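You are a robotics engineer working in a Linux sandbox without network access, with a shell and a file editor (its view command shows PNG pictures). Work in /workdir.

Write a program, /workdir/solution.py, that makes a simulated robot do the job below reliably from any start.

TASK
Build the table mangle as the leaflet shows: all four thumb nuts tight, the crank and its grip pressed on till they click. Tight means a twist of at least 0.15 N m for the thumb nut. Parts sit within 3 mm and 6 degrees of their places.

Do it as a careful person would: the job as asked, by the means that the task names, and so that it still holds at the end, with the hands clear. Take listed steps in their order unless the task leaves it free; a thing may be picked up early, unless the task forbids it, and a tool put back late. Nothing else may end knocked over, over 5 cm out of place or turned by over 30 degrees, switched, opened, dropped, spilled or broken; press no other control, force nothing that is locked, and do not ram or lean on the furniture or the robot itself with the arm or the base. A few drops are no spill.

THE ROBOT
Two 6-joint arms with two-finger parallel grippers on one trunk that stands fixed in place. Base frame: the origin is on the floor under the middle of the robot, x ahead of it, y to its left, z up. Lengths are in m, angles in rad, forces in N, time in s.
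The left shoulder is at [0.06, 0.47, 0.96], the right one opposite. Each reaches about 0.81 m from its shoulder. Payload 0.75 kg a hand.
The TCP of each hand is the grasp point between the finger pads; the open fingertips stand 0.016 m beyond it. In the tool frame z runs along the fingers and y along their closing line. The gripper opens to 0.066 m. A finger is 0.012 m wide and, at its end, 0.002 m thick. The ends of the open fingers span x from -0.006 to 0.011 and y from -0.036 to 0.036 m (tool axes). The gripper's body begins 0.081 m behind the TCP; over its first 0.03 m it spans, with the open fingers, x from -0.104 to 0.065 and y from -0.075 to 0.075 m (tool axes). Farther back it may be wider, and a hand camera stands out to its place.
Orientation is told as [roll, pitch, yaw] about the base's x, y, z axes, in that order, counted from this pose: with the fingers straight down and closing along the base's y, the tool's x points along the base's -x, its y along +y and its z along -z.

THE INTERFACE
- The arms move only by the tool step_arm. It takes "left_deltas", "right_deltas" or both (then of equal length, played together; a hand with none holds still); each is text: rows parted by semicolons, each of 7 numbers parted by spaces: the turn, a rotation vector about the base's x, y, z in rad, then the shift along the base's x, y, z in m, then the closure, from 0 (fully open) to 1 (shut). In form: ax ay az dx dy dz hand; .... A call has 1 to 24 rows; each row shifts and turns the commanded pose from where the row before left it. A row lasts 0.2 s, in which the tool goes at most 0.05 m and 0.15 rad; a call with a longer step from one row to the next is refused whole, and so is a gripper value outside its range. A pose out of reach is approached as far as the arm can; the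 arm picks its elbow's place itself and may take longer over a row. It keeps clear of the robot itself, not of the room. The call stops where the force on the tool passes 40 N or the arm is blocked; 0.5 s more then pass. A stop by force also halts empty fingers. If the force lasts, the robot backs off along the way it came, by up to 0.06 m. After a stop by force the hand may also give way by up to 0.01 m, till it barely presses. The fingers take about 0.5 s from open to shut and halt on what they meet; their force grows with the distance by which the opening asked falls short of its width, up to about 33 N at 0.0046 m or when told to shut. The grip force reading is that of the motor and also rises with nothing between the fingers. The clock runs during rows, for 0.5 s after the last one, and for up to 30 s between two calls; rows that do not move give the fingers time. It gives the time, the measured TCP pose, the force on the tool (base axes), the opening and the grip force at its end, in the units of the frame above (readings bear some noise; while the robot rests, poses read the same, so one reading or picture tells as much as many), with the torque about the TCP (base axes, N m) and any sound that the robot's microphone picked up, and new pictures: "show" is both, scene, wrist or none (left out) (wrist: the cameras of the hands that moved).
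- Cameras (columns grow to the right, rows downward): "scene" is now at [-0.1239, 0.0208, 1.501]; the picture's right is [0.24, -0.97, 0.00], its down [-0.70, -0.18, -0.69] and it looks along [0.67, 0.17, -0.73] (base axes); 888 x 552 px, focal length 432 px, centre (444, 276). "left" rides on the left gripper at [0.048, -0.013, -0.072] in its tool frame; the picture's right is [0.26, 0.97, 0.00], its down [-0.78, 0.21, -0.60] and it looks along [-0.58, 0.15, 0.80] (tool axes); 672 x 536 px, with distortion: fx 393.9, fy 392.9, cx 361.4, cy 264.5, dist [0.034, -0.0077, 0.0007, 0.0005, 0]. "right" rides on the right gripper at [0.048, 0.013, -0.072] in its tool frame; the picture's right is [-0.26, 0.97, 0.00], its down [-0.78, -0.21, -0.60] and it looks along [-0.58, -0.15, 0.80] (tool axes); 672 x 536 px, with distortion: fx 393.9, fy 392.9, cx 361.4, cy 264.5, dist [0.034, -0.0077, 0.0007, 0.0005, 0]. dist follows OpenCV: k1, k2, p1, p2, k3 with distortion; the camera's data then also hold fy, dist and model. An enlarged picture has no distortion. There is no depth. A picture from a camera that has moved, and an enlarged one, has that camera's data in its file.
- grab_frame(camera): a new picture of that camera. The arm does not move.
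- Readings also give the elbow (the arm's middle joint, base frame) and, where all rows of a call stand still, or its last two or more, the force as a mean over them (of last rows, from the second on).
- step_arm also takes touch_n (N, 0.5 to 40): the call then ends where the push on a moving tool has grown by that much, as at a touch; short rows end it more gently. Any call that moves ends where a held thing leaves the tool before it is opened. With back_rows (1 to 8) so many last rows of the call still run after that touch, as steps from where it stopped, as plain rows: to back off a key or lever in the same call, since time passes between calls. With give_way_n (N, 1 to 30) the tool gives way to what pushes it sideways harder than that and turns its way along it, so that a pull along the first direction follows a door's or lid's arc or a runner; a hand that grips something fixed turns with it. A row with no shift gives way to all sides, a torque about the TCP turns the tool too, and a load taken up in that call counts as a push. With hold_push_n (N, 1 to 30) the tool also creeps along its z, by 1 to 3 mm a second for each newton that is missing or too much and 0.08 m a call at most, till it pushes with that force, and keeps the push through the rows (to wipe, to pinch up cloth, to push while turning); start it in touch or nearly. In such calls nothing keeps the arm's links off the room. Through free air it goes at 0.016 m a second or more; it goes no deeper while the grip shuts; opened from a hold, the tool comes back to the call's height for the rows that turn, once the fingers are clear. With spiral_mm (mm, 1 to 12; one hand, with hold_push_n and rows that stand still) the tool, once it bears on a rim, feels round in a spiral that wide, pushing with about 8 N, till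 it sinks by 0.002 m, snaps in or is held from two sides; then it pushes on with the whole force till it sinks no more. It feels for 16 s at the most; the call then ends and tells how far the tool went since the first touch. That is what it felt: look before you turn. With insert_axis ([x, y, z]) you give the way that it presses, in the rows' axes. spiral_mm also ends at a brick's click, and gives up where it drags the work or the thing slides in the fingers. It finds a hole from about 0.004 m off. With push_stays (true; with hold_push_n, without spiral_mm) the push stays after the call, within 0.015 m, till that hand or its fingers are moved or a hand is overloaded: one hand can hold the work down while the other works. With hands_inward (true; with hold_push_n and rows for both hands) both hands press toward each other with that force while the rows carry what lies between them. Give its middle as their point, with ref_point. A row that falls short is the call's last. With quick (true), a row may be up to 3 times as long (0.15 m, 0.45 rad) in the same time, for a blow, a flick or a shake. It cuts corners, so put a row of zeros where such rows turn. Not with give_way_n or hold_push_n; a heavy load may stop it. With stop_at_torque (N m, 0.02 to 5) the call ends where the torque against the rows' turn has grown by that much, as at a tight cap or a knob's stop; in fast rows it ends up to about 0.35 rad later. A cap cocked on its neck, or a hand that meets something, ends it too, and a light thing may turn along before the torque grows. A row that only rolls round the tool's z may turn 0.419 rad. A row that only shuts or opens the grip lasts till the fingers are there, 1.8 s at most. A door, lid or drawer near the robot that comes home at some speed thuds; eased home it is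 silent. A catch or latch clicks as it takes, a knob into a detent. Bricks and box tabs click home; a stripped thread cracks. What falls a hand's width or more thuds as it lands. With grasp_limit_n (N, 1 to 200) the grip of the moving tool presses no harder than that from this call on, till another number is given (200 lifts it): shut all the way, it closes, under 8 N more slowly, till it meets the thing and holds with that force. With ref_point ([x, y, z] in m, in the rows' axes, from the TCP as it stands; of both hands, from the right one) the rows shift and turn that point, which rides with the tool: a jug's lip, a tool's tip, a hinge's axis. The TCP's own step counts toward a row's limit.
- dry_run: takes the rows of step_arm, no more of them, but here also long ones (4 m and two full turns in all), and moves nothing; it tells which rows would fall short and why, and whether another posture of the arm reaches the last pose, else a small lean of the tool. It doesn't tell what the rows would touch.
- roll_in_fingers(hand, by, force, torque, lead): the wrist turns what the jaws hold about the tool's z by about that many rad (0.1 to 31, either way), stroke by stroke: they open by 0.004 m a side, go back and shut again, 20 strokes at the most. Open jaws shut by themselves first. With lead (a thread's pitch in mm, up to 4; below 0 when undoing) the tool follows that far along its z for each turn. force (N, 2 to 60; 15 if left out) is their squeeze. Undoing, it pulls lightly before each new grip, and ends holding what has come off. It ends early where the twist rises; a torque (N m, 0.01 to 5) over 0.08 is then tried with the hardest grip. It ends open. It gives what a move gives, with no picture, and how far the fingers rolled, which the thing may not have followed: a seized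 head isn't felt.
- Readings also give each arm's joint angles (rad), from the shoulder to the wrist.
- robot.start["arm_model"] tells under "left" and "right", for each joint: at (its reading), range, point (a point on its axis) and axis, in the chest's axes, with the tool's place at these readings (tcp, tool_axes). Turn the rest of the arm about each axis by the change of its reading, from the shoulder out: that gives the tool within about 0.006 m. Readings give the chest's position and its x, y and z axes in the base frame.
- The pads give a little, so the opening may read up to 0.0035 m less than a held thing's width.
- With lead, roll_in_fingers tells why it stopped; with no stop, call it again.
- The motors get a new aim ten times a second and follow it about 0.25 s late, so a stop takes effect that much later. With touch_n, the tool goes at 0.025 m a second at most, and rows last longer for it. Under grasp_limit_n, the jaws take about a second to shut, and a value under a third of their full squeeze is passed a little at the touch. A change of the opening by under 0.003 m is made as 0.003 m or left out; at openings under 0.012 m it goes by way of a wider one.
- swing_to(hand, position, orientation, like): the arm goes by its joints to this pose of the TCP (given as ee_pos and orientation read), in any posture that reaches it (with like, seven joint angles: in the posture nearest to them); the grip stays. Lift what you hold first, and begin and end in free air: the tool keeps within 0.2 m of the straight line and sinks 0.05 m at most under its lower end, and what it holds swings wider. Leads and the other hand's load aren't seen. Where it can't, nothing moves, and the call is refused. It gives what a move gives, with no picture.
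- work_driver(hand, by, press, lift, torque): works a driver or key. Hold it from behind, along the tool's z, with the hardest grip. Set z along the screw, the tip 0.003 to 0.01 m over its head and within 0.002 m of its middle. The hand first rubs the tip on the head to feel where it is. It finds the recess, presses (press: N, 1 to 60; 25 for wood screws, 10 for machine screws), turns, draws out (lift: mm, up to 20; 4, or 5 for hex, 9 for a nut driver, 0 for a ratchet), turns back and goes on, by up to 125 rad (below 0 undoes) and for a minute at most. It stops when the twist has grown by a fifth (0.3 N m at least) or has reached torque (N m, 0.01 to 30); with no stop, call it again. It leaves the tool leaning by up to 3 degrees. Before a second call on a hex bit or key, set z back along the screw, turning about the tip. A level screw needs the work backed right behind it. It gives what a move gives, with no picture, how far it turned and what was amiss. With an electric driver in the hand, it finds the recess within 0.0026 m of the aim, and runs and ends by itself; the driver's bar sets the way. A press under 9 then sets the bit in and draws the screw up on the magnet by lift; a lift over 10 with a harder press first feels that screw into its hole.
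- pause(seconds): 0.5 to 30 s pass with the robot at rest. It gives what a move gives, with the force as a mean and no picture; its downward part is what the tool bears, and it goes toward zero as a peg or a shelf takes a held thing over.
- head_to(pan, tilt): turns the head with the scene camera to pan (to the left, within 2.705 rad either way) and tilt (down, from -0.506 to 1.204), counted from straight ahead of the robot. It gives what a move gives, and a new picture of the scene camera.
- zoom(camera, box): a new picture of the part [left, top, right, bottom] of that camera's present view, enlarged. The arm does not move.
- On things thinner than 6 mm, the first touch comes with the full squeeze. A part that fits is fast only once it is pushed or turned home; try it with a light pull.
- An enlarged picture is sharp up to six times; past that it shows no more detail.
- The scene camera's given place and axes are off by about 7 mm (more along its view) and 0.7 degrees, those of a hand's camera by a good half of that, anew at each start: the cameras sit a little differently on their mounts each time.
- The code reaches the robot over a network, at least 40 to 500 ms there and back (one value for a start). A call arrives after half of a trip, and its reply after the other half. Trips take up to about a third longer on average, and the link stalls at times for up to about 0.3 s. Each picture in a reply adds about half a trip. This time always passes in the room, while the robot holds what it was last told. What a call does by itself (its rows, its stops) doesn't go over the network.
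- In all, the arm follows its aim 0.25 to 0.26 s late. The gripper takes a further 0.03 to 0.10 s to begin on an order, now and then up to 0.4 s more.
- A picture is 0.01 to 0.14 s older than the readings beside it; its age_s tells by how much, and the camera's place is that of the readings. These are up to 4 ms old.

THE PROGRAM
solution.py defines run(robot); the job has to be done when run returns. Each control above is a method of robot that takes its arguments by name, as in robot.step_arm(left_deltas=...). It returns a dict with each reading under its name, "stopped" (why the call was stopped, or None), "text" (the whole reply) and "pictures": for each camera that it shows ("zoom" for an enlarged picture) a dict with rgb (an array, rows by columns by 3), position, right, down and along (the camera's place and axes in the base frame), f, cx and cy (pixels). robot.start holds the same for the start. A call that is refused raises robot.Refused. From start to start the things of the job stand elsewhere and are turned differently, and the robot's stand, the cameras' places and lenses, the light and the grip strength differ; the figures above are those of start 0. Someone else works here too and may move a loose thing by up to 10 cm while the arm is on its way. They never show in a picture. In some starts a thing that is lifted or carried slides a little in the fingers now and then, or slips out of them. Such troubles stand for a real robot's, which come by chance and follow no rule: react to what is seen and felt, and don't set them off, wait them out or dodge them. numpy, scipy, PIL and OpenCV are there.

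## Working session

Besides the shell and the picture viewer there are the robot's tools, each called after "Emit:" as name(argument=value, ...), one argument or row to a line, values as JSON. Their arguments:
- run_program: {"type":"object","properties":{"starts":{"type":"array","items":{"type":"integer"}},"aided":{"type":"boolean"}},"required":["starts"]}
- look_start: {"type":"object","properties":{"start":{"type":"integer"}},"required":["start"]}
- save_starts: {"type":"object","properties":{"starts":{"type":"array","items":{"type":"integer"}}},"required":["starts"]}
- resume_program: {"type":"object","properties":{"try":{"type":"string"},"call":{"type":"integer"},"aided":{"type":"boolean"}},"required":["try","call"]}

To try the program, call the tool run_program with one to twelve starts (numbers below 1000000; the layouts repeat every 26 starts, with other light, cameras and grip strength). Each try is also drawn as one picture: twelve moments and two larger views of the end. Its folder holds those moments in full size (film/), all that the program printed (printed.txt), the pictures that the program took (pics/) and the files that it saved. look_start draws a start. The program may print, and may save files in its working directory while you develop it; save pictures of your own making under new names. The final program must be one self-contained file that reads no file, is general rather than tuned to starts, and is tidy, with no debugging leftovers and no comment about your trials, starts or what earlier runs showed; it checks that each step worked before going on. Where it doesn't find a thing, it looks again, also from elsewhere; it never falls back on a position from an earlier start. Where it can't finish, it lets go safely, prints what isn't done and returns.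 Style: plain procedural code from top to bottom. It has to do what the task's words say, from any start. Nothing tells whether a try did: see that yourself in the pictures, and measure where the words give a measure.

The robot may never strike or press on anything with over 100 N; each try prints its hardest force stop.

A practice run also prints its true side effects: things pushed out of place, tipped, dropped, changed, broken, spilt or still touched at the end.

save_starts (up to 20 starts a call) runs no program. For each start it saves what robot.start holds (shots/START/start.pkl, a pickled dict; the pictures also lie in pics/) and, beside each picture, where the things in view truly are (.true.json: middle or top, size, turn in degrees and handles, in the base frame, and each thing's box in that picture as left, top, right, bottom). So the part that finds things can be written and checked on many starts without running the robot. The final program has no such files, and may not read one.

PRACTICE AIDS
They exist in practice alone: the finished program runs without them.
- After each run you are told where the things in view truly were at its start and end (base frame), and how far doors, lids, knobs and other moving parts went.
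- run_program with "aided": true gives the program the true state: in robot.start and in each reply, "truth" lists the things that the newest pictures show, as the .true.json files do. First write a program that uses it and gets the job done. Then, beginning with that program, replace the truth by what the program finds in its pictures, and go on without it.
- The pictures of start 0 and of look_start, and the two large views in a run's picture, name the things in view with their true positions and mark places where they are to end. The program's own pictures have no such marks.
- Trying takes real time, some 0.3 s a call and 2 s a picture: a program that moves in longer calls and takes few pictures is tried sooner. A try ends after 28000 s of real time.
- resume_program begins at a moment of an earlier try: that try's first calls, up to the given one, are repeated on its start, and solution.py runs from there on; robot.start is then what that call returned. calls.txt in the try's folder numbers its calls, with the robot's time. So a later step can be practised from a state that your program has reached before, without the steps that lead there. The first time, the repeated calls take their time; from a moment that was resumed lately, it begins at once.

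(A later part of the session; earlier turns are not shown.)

```bash
cd /workdir; cat src/60_plan.py src/80_handle.py
```

```text
# ---------------------------------------------------------------- planning

HOVER = 45 * MM
NEVER = 1e4
RELAY_COST = 6.0
LEAST_ROOM = 0.6 * MM
GRASPS, CLEAR = {}, {}


def grasps_of(name):
    """All grasps of a kind of part: the tool's poses in the part's frame, their widths and costs."""
    if name not in GRASPS:
        rows = []
        for centre, line, width, depth, cost in KINDS[name]["pinches"]:
            for y in (line, -line):
                x = unit(np.cross(y, Z if abs(y[2]) < 0.9 else Y))
                for spin in spins(Y, 36):
                    R = np.column_stack([x, y, np.cross(x, y)]) @ spin
                    if name not in ("drive roller", "top roller") or R[2, 2] < -0.7:
                        rows.append((pose(np.array(centre) * MM + R @ (depth * MM * Z - TIP), R), width * MM, cost))
        GRASPS[name] = [np.array(column) for column in zip(*rows)]
    return GRASPS[name]


def posture_cost(hand, T, floor):
    """How awkward the poses T are for an arm; NEVER where it can't reach or dips under the floor."""
    q, left = joints_for(hand, T)
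    margin = np.minimum(q - JOINT_RANGE[:, 0], JOINT_RANGE[:, 1] - q)
    corners = np.vstack([SHAPES["palm"]["corners"], SHAPES["wrist"]["corners"]])
    lowest = T[..., 2, 3] + (T[..., 2, :3] @ corners.T).min(-1)
    tight = (ramp(margin, np.array([0, 0, 0, 0.8, 0.45, 0.5]) + 1e-6, 0) ** 2).sum(-1)
    cost = 2 * tight + 4 * ramp(left, 0.045, 0.008) ** 2 + 0.6 * np.arccos(np.clip(-T[..., 2, 2], -1, 1)) ** 2 \
        + 0.04 * (q[..., 3] ** 2 + q[..., 5] ** 2)
    return np.where((left > 0.008) & (margin.min(-1) > 0.04) & (lowest > floor + 3 * MM), cost, NEVER)


def room_at(hand, T, width, obstacles, limit=5 * MM):
    """How much room the hand has at a pose. Its body, being less surely placed, counts as nearer."""
    q = reachable(hand, T)
    if q is None:
        return -1.0
    for k, body in enumerate(bodies(hand, q, width, T)[:5]):
        scale = 1 if k < 2 else 2.5
        limit = gap_to(body, obstacles, limit * scale) / scale
        if limit <= 0:
            break
    return limit


def backed(T, distance):
    return T @ pose(-distance * Z)


def room_cost(room):
    return NEVER if room < LEAST_ROOM else 2.5 * ramp(room, 3.2 * MM, 1.0 * MM) ** 2 + 8 * (room < MM)


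def opening_for(hand, T, width, obstacles):
    """How wide to open at a grasp, and the room that leaves on the way in or out."""
    best = (-1.0, width)
    for extra in (14 * MM, 10 * MM, 6.5 * MM):
        room = 5 * MM
        for distance in (0, 10 * MM, 22 * MM, HOVER):
            room = room_at(hand, backed(T, distance), min(width + extra, OPENING), obstacles, room) if room > best[0] else room
        best = max(best, (room, min(width + extra, OPENING)))
        if room > 3.2 * MM:
            break
    return best[1], best[0]


def stop_cost(hand, stop, grasp, width, obstacles, part):
    """What it costs to take or leave a part at a stop, and to move it along the stop's way."""
    T = stop["pose"] @ grasp
    if room_at(hand, T, width + 6.5 * MM, obstacles, MM) < LEAST_ROOM:
        return NEVER
    room = opening_for(hand, T, width, obstacles + part)[1]
    for distance in np.linspace(0, stop["travel"], 2 + int(stop["travel"] / (25 * MM)))[1:]:
        room = room_at(hand, pose(stop["way"] * distance) @ T, width, obstacles, room) if room >= LEAST_ROOM else room
    return room_cost(room)


def free_spots(cell, part, obstacles):
    """A few places on the board with room for a part, where the arms reach well."""
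    radius, spots = part["shape"]["radius"], []
    points = np.vstack([carry(t["pose"], t["shape"]["wire"]) for t in obstacles if t["name"] in KINDS or t["name"] in ("holders", "base")])
    grid = np.array([(x, y, 0) for x in np.arange(-0.225, 0.07, 0.01) for y in np.arange(-0.365, 0.37, 0.01)])
    room = cKDTree(points[:, :2]).query(grid[:, :2])[0] - radius
    for thing in obstacles:
        if thing["name"] in ("base", "drip pan"):
            local = carry(inverse(thing["pose"]), grid)[:, :2]
            room[np.all((local > thing["shape"]["low"][:2]) & (local < thing["shape"]["high"][:2]), axis=1)] = -1
    reaches = np.array([np.linalg.norm((grid - hand["shoulder"])[:, :2], axis=1) for hand in cell["hands"].values()])
    inside = np.array([edge_distance(point) for point in grid]) > radius + 6 * MM
    for reach, count in ((reaches.max(0), 3), (reaches[0], 1), (reaches[1], 1)):
        cost = np.where(inside & (room > 6 * MM), 10 * np.maximum(reach, 0.5) + 1.5 * ramp(room, 0.035, 0) ** 2, NEVER)
        for _ in range(count):
            for spot_ in spots:
                cost[np.linalg.norm(grid - spot_, axis=1) < 0.035] = NEVER
            if cost.min() < NEVER:
                spots.append(grid[cost.argmin()])
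    return spots


def lift_for(cell, part):
    """How far a part has to be lifted to come free. Only on the base can it be between guides."""
    lift, others = HOVER, without(cell["things"], part)
    while np.all(np.abs(middle_of(part)[:2]) < [0.06, 0.113]) and gap_to(dict(part, pose=pose((lift - 12 * MM) * Z) @ part["pose"]), others, 3 * MM) < 3 * MM:
        lift += 10 * MM
    return lift


def lowered(name, R, place):
    """The pose of a part, turned by R, that touches the board at a place."""
    T = centred(name, R, place)
    return pose(-Z * carry(T, SHAPES[name]["corners"])[:, 2].min()) @ T


def resting_poses(cell, part, obstacles):
    if part["name"].endswith("roller"):
        return KINDS[part["name"]]["homes"]
    return [lowered(part["name"], R, place) for place in free_spots(cell, part, obstacles) for R in lying_turns(part["name"], 12)]


def cheapest_chain(cost, own, rests):
    """The cheapest series of (stop, arm, grasp) from the first stop, by way of rests, to a goal."""
    goals = 1 + rests
    levels = [cost[goals:].min(0)]
    leaving = []
    for _ in range(2 if rests else 0):
        leaving.append((cost[1:goals] + own + levels[-1]).reshape(rests, -1))
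        levels.append(np.minimum(levels[0], (cost[1:goals] + RELAY_COST + leaving[-1].min(1)[:, None, None]).min(0)))
    total = cost[0] + own + levels[-1]
    (arm, grasp), stop, chain = np.unravel_index(total.argmin(), total.shape), 0, []
    for level in range(len(levels) - 1, -1, -1):
        chain.append((stop, arm, grasp))
        if levels[level][arm, grasp] >= levels[0][arm, grasp]:
            return total.min(), chain + [(goals + cost[goals:, arm, grasp].argmin(), arm, grasp)]
        rest = (cost[1:goals, arm, grasp] + leaving[level - 1].min(1)).argmin()
        chain.append((1 + rest, arm, grasp))
        stop, (arm, grasp) = 1 + rest, np.unravel_index(leaving[level - 1][rest].argmin(), total.shape)


def rough_costs(hands, stop, grasps, widths):
    """What each grasp costs each arm at a stop, going only by its reach and by the board under the fingers."""
    T, floor = stop["pose"] @ grasps, stop.get("floor", 0.0)
    tips = T[:, 2, 3] + T[:, 2, :3] @ TIP - np.abs(T[:, 2, 1]) * (widths / 2 + 4 * MM) - np.abs(T[:, 2, 0]) * 4.5 * MM
    possible = (T[:, 2, 2] < 0.15) & (tips > floor) & (widths > stop.get("width", 0))
    cost = np.full((len(hands), len(grasps)), NEVER, np.float32)
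    for arm, hand in enumerate(hands):
        cost[arm, possible] = stop["cost"] + np.maximum(*(posture_cost(hand, pose(stop["way"] * distance) @ T[possible], floor)
                                                          for distance in (0, stop["travel"])))
    return cost


def fits_round(name, g):
    """Whether the hand, in the part's grasp number g, stays clear of the part itself."""
    if (name, g) not in CLEAR:
        T, width = grasps_of(name)[0][g], grasps_of(name)[1][g] + 2.4 * MM
        hand = [thing_at("left finger", T @ pose(Y * width / 2)), thing_at("right finger", T @ pose(-Y * width / 2)), thing_at("palm", T)]
        CLEAR[name, g] = gap_to(thing_at(name, np.eye(4)), hand, MM) > 0.3 * MM
    return CLEAR[name, g]


def best_chain(cost, own, rests, extra_cost, limit):
    """The cheapest chain and its cost. Only entries that matter get their extra cost, which is slow to find."""
    checked = np.zeros(cost.shape, bool)
    cost += np.float32(0.15)
    for count in range(3000):
        if count % 50 == 0:
            columns = np.nonzero((cost.min(1) < NEVER / 2).sum(0) > 1)[0]
            table = np.ascontiguousarray(cost[:, :, columns])
        total, chain = cheapest_chain(table, own[columns].astype(np.float32), rests) if len(columns) else (NEVER, [])
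        if total > limit:
            break
        unchecked = [(k, arm, column) for k, arm, column in chain if not checked[k, arm, columns[column]]]
        if not unchecked:
            return total, [(k, arm, columns[column]) for k, arm, column in chain]
        for k, arm, column in sorted(unchecked, key=lambda entry: 0 < entry[0] <= rests):
            entry = (k, arm, columns[column])
            extra = extra_cost(*entry)
            cost[entry] += extra - 0.15
            checked[entry], table[:, :, column] = True, cost[:, :, columns[column]]
            if cost[entry] > NEVER / 2:
                break
    return NEVER, None


def plan(cell, part, goals):
    """How to get a part to one of the goals, putting it down on the way for a new grasp where needed.

    Gives the hand, the grasp and its width for the first stretch, and the goal or the resting pose at
    which that stretch ends. None if there is no way.
    """
    hands, obstacles = list(cell["hands"].values()), without(cell["things"], part) + screens_of(cell)[:3]
    grasps, widths, own = grasps_of(part["name"])
    holder = next((k for k, hand in enumerate(hands) if hand["held"] is part), None)
    if holder is not None:
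        grasps, widths, own = np.r_[grasps, [inverse(hands[holder]["grasp"])]], np.r_[widths, hands[holder]["pinch"]], np.r_[own, NEVER]
    known, route = {}, None

    def extra_cost(k, arm, g):
        if k == 0 and holder is not None:
            return 0.0
        if own[g] < NEVER and not fits_round(part["name"], g):
            cost[:, :, g] = NEVER
            return 0.0
        key = (k == 0, arm, round(widths[g], 4), np.round(stops[k]["pose"] @ grasps[g], 4).tobytes())
        if key not in known:
            known[key] = stop_cost(hands[arm], stops[k], grasps[g], widths[g], obstacles, [dict(part, pose=stops[k]["pose"])] * int(own[g] < NEVER))
        return known[key]

    for with_rests in (False, True):
        rests = resting_poses(cell, part, obstacles) if with_rests else []
        stops = [{"pose": T, "way": Z, "travel": HOVER, "cost": 0.0} for T in [part["pose"]] + rests] + goals
        stops[0]["travel"] = lift_for(cell, part)
        stops[0]["floor"] = -10 * MM if edge_distance(middle_of(part)) < part["shape"]["radius"] + 15 * MM else 0.0
        cost = np.array([rough_costs(hands, stop, grasps, widths) for stop in stops])
        if holder is not None:
            cost[0] = NEVER
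            cost[0, holder, -1] = -NEVER
        for grasp, arm in part.get("failed", []):
            cost[0, arm] += 1.0 * (np.abs(grasps - grasp).max((1, 2)) < 0.3) * (holder is None)
        total, chain = best_chain(cost, own, len(rests), extra_cost, route["cost"] if route else NEVER / 2)
        if chain:
            k, arm, g = chain[1]
            route = {"hand": hands[arm], "grasp": grasps[g], "width": widths[g], "stop": stops[k], "cost": total, "stretches": len(chain) // 2}
        if total < RELAY_COST + 2:
            break
    return route


def arm_room(cell, hand, q, obstacles, limit):
    parts = bodies(hand, q)
    held = [dict(hand["held"], pose=parts[2]["pose"] @ hand["grasp"])] if hand["held"] else []
    for body in held + parts[:5]:
        limit = gap_to(body, obstacles, limit)
    return limit


def joint_line(hand, a, b):
    """Points on the straight line between two postures, one for each row."""
    poses = [links(hand, a + (b - a) * share)[2] for share in np.linspace(0, 1, 9)]
    count = 1 + int(8 * max(max(norm(Q[:3, 3] - P[:3, 3]) / 0.03, norm(turn_vector(Q[:3, :3] @ P[:3, :3].T)) / 0.115) for P, Q in zip(poses, poses[1:])))
    return [a + (b - a) * k / count for k in range(1, count + 1)]


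def travel(cell, hand, goal):
    """Takes the arm through free air to a posture, raising it from the shoulder as far as is needed."""
    obstacles = without(cell["things"], hand["held"]) + screens_of(cell, hand)
    ends = [(links(hand, q)[2][:3, 3], arm_room(cell, hand, q, obstacles, 0.025)) for q in (hand["q"], goal)]
    tucks = [np.array([0, -a, b, 0, 0, 0]) for a, b in ((0, 0), (0.08, 0), (0.18, 0), (0.32, 0.05), (0.5, 0.2), (0.75, 0.4))]
    best = (-np.inf, None)
    for up, down in sorted(((a, b) for a in tucks for b in tucks), key=lambda pair: -1.3 * pair[0][1] - pair[1][1] + abs(pair[0][1] - pair[1][1])):
        corners, path, spare = [hand["q"], hand["q"] + up, goal + down, goal], [], 0.0
        for a, b in zip(corners, corners[1:]):
            path += joint_line(hand, a, b) + [b] * (b is not goal) if norm(b - a) > 1e-9 else []
        for q in path[:-1]:
            point = links(hand, q)[2][:3, 3]
            needed = min([0.022] + [room - 3 * MM + 0.15 * norm(point - end) for end, room in ends])
            spare = min(spare, arm_room(cell, hand, q, obstacles, 0.025) - needed)
            if spare <= best[0]:
                break
        if spare > best[0]:
            best = (spare, path)
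        if spare >= 0:
            break
    return not follow(cell, hand, best[1] or [goal])["stopped"]


# ---------------------------------------------------------------- taking and leaving parts

def obstacles_for(cell, hand):
    return without(cell["things"], hand["held"]) + screens_of(cell)[:3]


def forget(cell, part):
    cell["things"] = without(cell["things"], part)


def confirm(cell, hand, part):
    """Looks at a loose part from close by. False if it doesn't lie as it was thought to."""
    before = part["pose"]
    part["cov"] = LEANING if part["leaning"] else RESTING
    view = look(cell, hand, [part])
    if view is None:
        return False
    others = without(cell["things"], part) + screens_of(cell, hand)
    fingers = bodies(hand, T=tool(hand))[:2]
    if part["shape"]["radius"] < 0.05:
        mask = colour_masks(view, others + fingers)[KINDS[part["name"]]["colour"]].astype(np.float32)
        free = (view["valid"] > silhouette(view, fingers)).astype(np.float32)
        now = fitted(view, part, others + fingers, mask, free)
        rival = identify(view, part["name"], project(view, middle_of(part))[0], others + fingers, mask, free, now["rating"] < 0.45)
        if rival and rival["rating"] > max(0.3, now["rating"] + 0.04) and gap_to(rival, [t for t in others if t["name"] in KINDS], MM) > -3 * MM:
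            part.update(pose=rival["pose"], leaning=rival["leaning"], score=1.0, cov=LEANING if rival["leaning"] else RESTING)
        elif now["rating"] < 0.2:
            part["score"] = 0.0
    if part["score"] < 0.3:
        forget(cell, part)
        find_parts([view], cell["things"], screens_of(cell, hand) + fingers)
        return False
    return norm(middle_of(part) - carry(before, part["shape"]["middle"])) < 8 * MM and norm(turn_vector(part["pose"][:3, :3] @ before[:3, :3].T)) < 12 * DEG


def pinched(hand, part, grasp):
    """The part's pose in the tool's frame once the fingers have centred and squared it."""
    T = inverse(tool(hand)) @ part["pose"]
    middle, line, axis = carry(T @ grasp, TIP), T[:3, :3] @ grasp[:3, 1], T[:3, :3] @ KINDS[part["name"]].get("axis", grasp[:3, 1])
    squared = turn_between(axis, unit(axis * [1, 0, 1])) if abs(axis[1]) < 0.5 else turn_between(line, Y)
    return nudge(np.r_[0, -middle[1], 0, turn_vector(squared)], middle) @ T


def holds(hand):
    return hand["width"] > max(0.6 * hand["pinch"] - 2 * MM, 0.4 * MM) or hand["pinch"] < 4 * MM


def let_go(cell, hand, width):
    part = hand["held"]
    relax(cell, hand)
    if part:
        hand["held"], part["rides"] = None, False
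    set_fingers(cell, hand, width)


def withdraw(cell, hand, distance=HOVER):
    glide(cell, hand, backed(tool(hand), 12 * MM), 5 * MM)
    glide(cell, hand, backed(tool(hand), distance - 12 * MM), 12 * MM)


def reach_for(cell, hand, part, grasp, width):
    """Brings the open fingers round a part. False if the part isn't as it was thought to be."""
    park(cell, other_hand(cell, hand))
    set_fingers(cell, hand, OPENING)
    for _ in range(2):
        q = reachable(hand, backed(part["pose"] @ grasp, HOVER))
        if q is None or not travel(cell, hand, q):
            return False
        if norm(rig_of(hand)["cov"].diagonal()[:3]) < (9 * MM) ** 2:
            break
        look(cell, hand)
    if not (look(cell, hand, [part]) if part.get("mounted") or part.pop("astray", False) else confirm(cell, hand, part)):
        return False
    opening, room = opening_for(hand, part["pose"] @ grasp, width, obstacles_for(cell, hand))
    if room < 0.5 * MM:
        return False
    set_fingers(cell, hand, opening)
    for distance in (16 * MM, 0):
        glide(cell, hand, backed(part["pose"] @ grasp, distance), 6 * MM)
        for _ in range(3):
            if not look(cell, hand, [part]) or part["score"] < 0.25 and part["count"] > 30:
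                withdraw(cell, hand, HOVER - distance)
                return False
            goal, loose = backed(part["pose"] @ grasp, distance), tool(hand)[:3, 2] if distance else tool(hand)[:3, 1] * 0.5
            miss = norm(misfit(hand, goal, TIP, 0.02, loose)[1])
            if miss > 1.0 * MM:
                settle(cell, hand, goal, 0.8 * MM, TIP, 0.02, loose)
            if miss < 3 * MM:
                break
    return True


def pick(cell, part, route):
    """Takes a part as the route says and lifts it. False if that didn't work."""
    hand, grasp, width = route["hand"], route["grasp"], route["width"]
    part.setdefault("failed", []).append((grasp, list(cell["hands"]).index(hand["side"])))
    if not reach_for(cell, hand, part, grasp, width):
        return False
    opening = hand["width"]
    hand.update(pinch=width, grasp=pinched(hand, part, grasp))
    set_fingers(cell, hand, 0.0)
    if not holds(hand) or hand["width"] > width + 3 * MM:
        let_go(cell, hand, opening)
        withdraw(cell, hand)
        return False
    R = block_diag(*[tool(hand)[:3, :3]] * 2)
    hand["held"] = part
    part.update(rides=True, failed=[], leaning=False, best=0.6, cov=R @ spread((1.2, 0.5, 1.2), (2.5, 3, 1.5)) @ R.T)
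    carry_along(hand)
    glide(cell, hand, pose(lift_for(cell, part) * Z) @ tool(hand), 6 * MM)
    return still_held(cell, hand)


def still_held(cell, hand, focus=()):
    """Looks at what the hand holds. If it has slipped out, the hand opens and the part counts as missing."""
    part = hand["held"]
    part["cov"] = part["cov"] + slip_of(hand, 0.7, 1.2)
    if holds(hand):
        look(cell, hand, focus)
        if holds(hand) and (hand["pinch"] > 4 * MM or part.get("score", 1) > 0.25):
            return True
    hand["held"] = None
    forget(cell, part)
    set_fingers(cell, hand, min(OPENING, hand["pinch"] + 10 * MM))
    return False


def put_down(cell, hand, rest):
    """Leaves the held part at a resting pose."""
    part = hand["held"]

    def target(height):
        return pose(height * Z) @ rest @ inverse(hand["grasp"])

    q = reachable(hand, target(HOVER))
    if q is None or not travel(cell, hand, q) or not still_held(cell, hand):
        return
    glide(cell, hand, target(8 * MM))
    if not still_held(cell, hand):
        return
    settle(cell, hand, target(5 * MM), 1.5 * MM)
    glide(cell, hand, target(-1.5 * MM), 3 * MM, contact=True)
    opening = opening_for(hand, tool(hand), hand["pinch"], obstacles_for(cell, hand))[0]
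    let_go(cell, hand, opening)
    part.update(pose=pose((middle_of(part) - carry(rest, part["shape"]["middle"])) * [1, 1, 0]) @ rest, cov=RESTING)
    withdraw(cell, hand)


def set_aside(cell, hand):
    """Lowers the held part onto a free spot just as it hangs, and lets go."""
    part, obstacles = hand["held"], obstacles_for(cell, hand)
    rests = [lowered(part["name"], yaw @ part["pose"][:3, :3], place) for place in free_spots(cell, part, obstacles) for yaw in spins(Z, 12)]
    rests = [pose(height * MM * Z) @ T for height in (0, 5, 12) for T in rests]
    for rest in rests:
        T = rest @ inverse(hand["grasp"])
        if hand["held"] and posture_cost(hand, pose(HOVER * Z) @ T, 0) < NEVER and room_at(hand, T, hand["pinch"] + 6 * MM, obstacles) > LEAST_ROOM:
            put_down(cell, hand, rest)
    part["leaning"] = True
```

```bash
cd /workdir; cat src/83_nuts.py src/84_crank.py
```

```text
# ---------------------------------------------------------------- turning the thumb nuts

PITCH = 1.0 * MM
NUT_WIDTH = 21.6 * MM
NUT_OPENING = 29.5 * MM
NUT_SEAT = 167.3 * MM
NUT_POINT = np.array([2.8, 0, 16]) * MM
ORBIT = 0.3
ROLL_FRICTION = 0.05
TIGHT = 0.18


def around_nut(nut, R):
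    """The tool's pose, turned by R, that has the nut between the fingertips. Leaning, they reach higher and farther."""
    return pose(carry(nut["pose"], (13.5 + 6 * R[2, 2]) * MM * Z) + 1.5 * MM * R[:, 2] * [1, 1, 0] - R @ NUT_POINT, R)


def orbit(cell, hand, nut, angle, sink=0.0):
    """Swings the tool clockwise round a nut's axis."""
    centre = middle_of(nut)
    return glide(cell, hand, pose(-sink * Z) @ about(centre, -angle * nut["pose"][:3, 2]) @ tool(hand), 6 * MM, centre, contact=True)


def turning_stance(cell, nut):
    """The hand that turns a nut, and its orientation: as upright as its reach allows."""
    obstacles, options = without(cell["things"], nut) + screens_of(cell)[:3], []
    for hand in cell["hands"].values():
        outward = unit((middle_of(nut) - hand["shoulder"]) * [1, 1, 0])
        for lean in np.arange(0, 64, 3) * DEG:
            for yaw in np.arange(-60, 61, 15) * DEG:
                R = turn(yaw * Z) @ turn(np.cross(outward, Z) * lean) @ turn_between(X, outward) @ FINGERS_DOWN
                poses = np.array([around_nut(nut, turn(angle * Z) @ R) for angle in (-ORBIT, 0, ORBIT)])
                options.append((posture_cost(hand, poses, 0).max() + 8 * lean + 0.3 * abs(yaw), hand, R, poses))
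    for room in (2 * MM, LEAST_ROOM):
        for cost, hand, R, poses in sorted(options, key=lambda option: option[0]):
            if cost < NEVER and all(room_at(hand, T, NUT_OPENING, obstacles) > room for T in poses):
                return hand, R
    return None, None


def swing_room(cell, hand, nut, R):
    """How far the wrist may roll each way with the fingertips staying on the nut's rim."""
    obstacles = without(obstacles_for(cell, hand), nut)
    for swing in np.arange(0.8, 0.25, -0.05):
        poses = [around_nut(nut, R) @ pose(R=turn(share * swing * Z)) for share in (-1, -0.5, 0.5, 1)]
        if all(abs(T[2, 1]) < 0.22 and room_at(hand, T, NUT_OPENING, obstacles) > 1.5 * MM for T in poses):
            return swing
    return 0.25


def watch_nut(cell, hand, nut):
    """How high the nut stands over its seat, or None if the pictures don't show it on its stud."""
    for _ in range(2):
        nut["cov"] = spread((0.7, 0.7, 1.5), 1.5)
        if look(cell, hand, [nut]) and nut["score"] > 0.3:
            return nut["pose"][2, 3] - NUT_SEAT
    return None


def spin(cell, hand, nut, R, drop):
    """Spins a nut down its thread by about so much, in quick strokes of the wrist with a light grip."""
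    loose, light = closure_for(NUT_OPENING), closure_for(NUT_WIDTH - 3 * MM)
    swing = swing_room(cell, hand, nut, R)
    strokes = 2 if swing > 0.41 else 3
    rolls, closures = zip(*([(-swing, loose), (-swing, light), (swing, light), (swing, light), (swing, loose)] * strokes + [(0, loose)]))
    gain = strokes * 2 * swing * -R[2, 2] / (2 * np.pi) * PITCH
    for _ in range(int(drop / gain + 0.8)):
        settle(cell, hand, around_nut(nut, R), 1.8 * MM, NUT_POINT, 0.01, 0.5 * Z)
        send(cell, hand, [hand["aim"] + [0, 0, 0, 0, 0, hand["sign"] * roll] for roll in rolls], closures, quick=True)
        nut["pose"] = pose(-0.8 * min(gain, max(nut["pose"][2, 3] - NUT_SEAT, 0)) * Z) @ nut["pose"]


def wrench(cell, hand, nut, R, least):
    """One stroke round the nut's own axis with the hardest grip, of at least so many steps. Gives the twist that it took."""
    start, twist = around_nut(nut, turn(ORBIT * Z) @ R) @ pose(-0.8 * MM * X), 0.0
    glide(cell, hand, start, 10 * MM, middle_of(nut))
    settle(cell, hand, start, 1.4 * MM, NUT_POINT, 0.01, 0.5 * Z)
    set_fingers(cell, hand, 0.0)
    for count in range(4):
        if hand["width"] > NUT_WIDTH - 2.5 * MM and (count < least or twist < TIGHT):
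            orbit(cell, hand, nut, ORBIT / 2)
            twist = max(twist, (-hand["wrench"][3:] @ hand["read"][:3, 2] - ROLL_FRICTION) / -R[2, 2])
    let_go(cell, hand, NUT_OPENING)
    return twist


def screw_on(cell, nut):
    """Spins a nut that stands on its stud down till it stops, then tightens it. False if that doesn't work."""
    hand, R = turning_stance(cell, nut)
    nut["cov"] = spread((0.7, 0.7, 1.2), 1.5)
    if hand is None or not reach_for(cell, hand, nut, inverse(nut["pose"]) @ around_nut(nut, R), NUT_WIDTH):
        return False
    set_fingers(cell, hand, NUT_OPENING)
    height, stalls, tight = nut["pose"][2, 3] - NUT_SEAT, 0, False
    while not tight and stalls < 5 and height is not None:
        drop = np.clip(height, 0.8 * MM, 2 * MM)
        spin(cell, hand, nut, R, drop)
        before, height = height, watch_nut(cell, hand, nut)
        if height is not None and before - height < 0.4 * drop:
            stalls += 1
            if height < 3.5 * MM:
                first = wrench(cell, hand, nut, R, 4)
                tight = first > TIGHT / 2 and wrench(cell, hand, nut, R, 1) > TIGHT and (first > TIGHT or wrench(cell, hand, nut, R, 1) > TIGHT)
                glide(cell, hand, around_nut(nut, R), 10 * MM, middle_of(nut))
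    withdraw(cell, hand)
    nut["tight"] = tight
    return tight


# ---------------------------------------------------------------- the crank's swing

def play_of(thing):
    """The covariance of a mounted thing's step. The crank may also swing round its hub."""
    if thing["name"] != "crank":
        return 25 * BASE_DRIFT if thing["name"] == "base" else spread((0.5, 0.5, 0.2), 0.4)
    axis = thing["pose"][:3, 1]
    swing = np.r_[np.cross(axis, middle_of(thing) - thing["pose"][:3, 3]), axis] * 3 * DEG
    return spread((0.5, 1.2, 0.5), 0.5) + np.outer(swing, swing)


def crank_seat(cell):
    """The crank's pose on the drive roller, its arm hanging straight down."""
    roller_pose = cell["mounted"]["drive roller", 0]["pose"]
    return pose(carry(roller_pose, -115 * MM * Y), turn_between(Y, roller_pose[:3, 1]))


def swing_of(crank):
    return np.arctan2(crank["pose"][0, 2], crank["pose"][2, 2])


def swung(crank, angle):
    """The crank, turned on round its hub by an angle."""
    crank = dict(crank, pose=crank["pose"] @ pose(R=turn(angle * Y)))
    return dict(crank, cov=play_of(crank))


def find_swing(cell, hand, crank):
    """Finds from the head and from a hand how the mounted crank stands, wherever it has swung to."""
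    views = [dict(mangle_view(cell, (-180, -20)), screens=bodies(hand, T=tool(hand))[2:])]
    views += filter(None, [look(cell, hand)])
    others = without(cell["things"], crank) + screens_of(cell, hand) + bodies(hand, T=tool(hand))[:2]
    hanging, last = dict(crank, pose=crank_seat(cell)), swing_of(crank)
    fits = [match(views, [swung(hanging, last + angle)], others, None, (6, 4), gap=4.0) for angle in np.arange(-180, 180, 4) * DEG]
    fit = max(fits, key=lambda fit: fit["counts"][0] * (fit["score"] - 0.2) - 0.3 * fit["strain"] + 2 * np.cos(swing_of(fit["things"][0]) - last))
    crank.update(pose=fit["things"][0]["pose"], cov=fit["covs"][1] + 0.1 * play_of(fit["things"][0]), score=fit["score"])


def crank_stance(cell, crank, handle, width):
    """A hand, the crank's poses along its arc toward the bottom, and the tool's poses that carry its handle there."""
    obstacles, swing = without(cell["things"], crank) + screens_of(cell)[:3], swing_of(crank)
    for part_way, room in ((1, 2.5 * MM), (0.5, 2.5 * MM), (1, MM), (0.5, MM), (0.25, MM)):
        stages, options = [swung(crank, -share * swing) for share in np.linspace(0, part_way, 3 + int(part_way * abs(swing) / 0.1))], []
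        for hand in cell["hands"].values():
            for lean, tilt, side in product(np.arange(-70, 61, 5) * DEG, np.arange(0, 71, 7) * DEG, BOTH):
                R = turn(lean * Y) @ turn(tilt * X) @ turn(side * np.pi / 2 * Z) @ FINGERS_DOWN
                poses = np.array([pose(carry(stage["pose"], handle) + R @ (4 * MM * Z - TIP), R) for stage in stages])
                options.append((posture_cost(hand, np.r_[poses, backed(poses[[0, -1]], HOVER)], 0).max() + abs(tilt - 0.5) - 0.3 * side, hand, poses))
        for cost, hand, poses in sorted(options, key=lambda option: option[0]):
            if cost < NEVER and all(room_at(hand, T, width + 8 * MM, obstacles + [stage]) > room for T, stage in zip(poses, stages)):
                return hand, stages, poses
    return None, None, None


def hang_crank(cell, tolerance):
    """Turns the crank by its pin, or by its grip, till its arm points straight down. False if it doesn't get there."""
    crank = cell["mounted"]["crank", 0]
    handle, width = ((PIN - 26 * Y) * MM, 22 * MM) if ("grip", 0) in cell["mounted"] else ((PIN - 17 * Y) * MM, 7.8 * MM)
    for _ in range(5):
        hand, stages, poses = crank_stance(cell, crank, handle, width) if abs(swing_of(crank)) > tolerance else (None, None, None)
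        if hand is None:
            break
        crank["cov"] = play_of(crank)
        if reach_for(cell, hand, crank, inverse(crank["pose"]) @ poses[0], width):
            opening, start = hand["width"], carry(crank["pose"], handle)
            angles = np.linspace(0, swing_of(stages[-1]) - swing_of(crank), len(stages))[1:]
            set_fingers(cell, hand, width - 3 * MM)
            arc = [pose(carry(swung(crank, angle)["pose"], handle) - start) @ tool(hand) for angle in angles]
            trace(cell, hand, arc, contact=True)
            settle(cell, hand, arc[-1], 0.8 * MM, TIP, 0.005, Y)
            let_go(cell, hand, opening)
            crank.update(swung(crank, angles[-1]))
            withdraw(cell, hand)
        find_swing(cell, hand, crank)
    return abs(swing_of(crank)) <= tolerance
```

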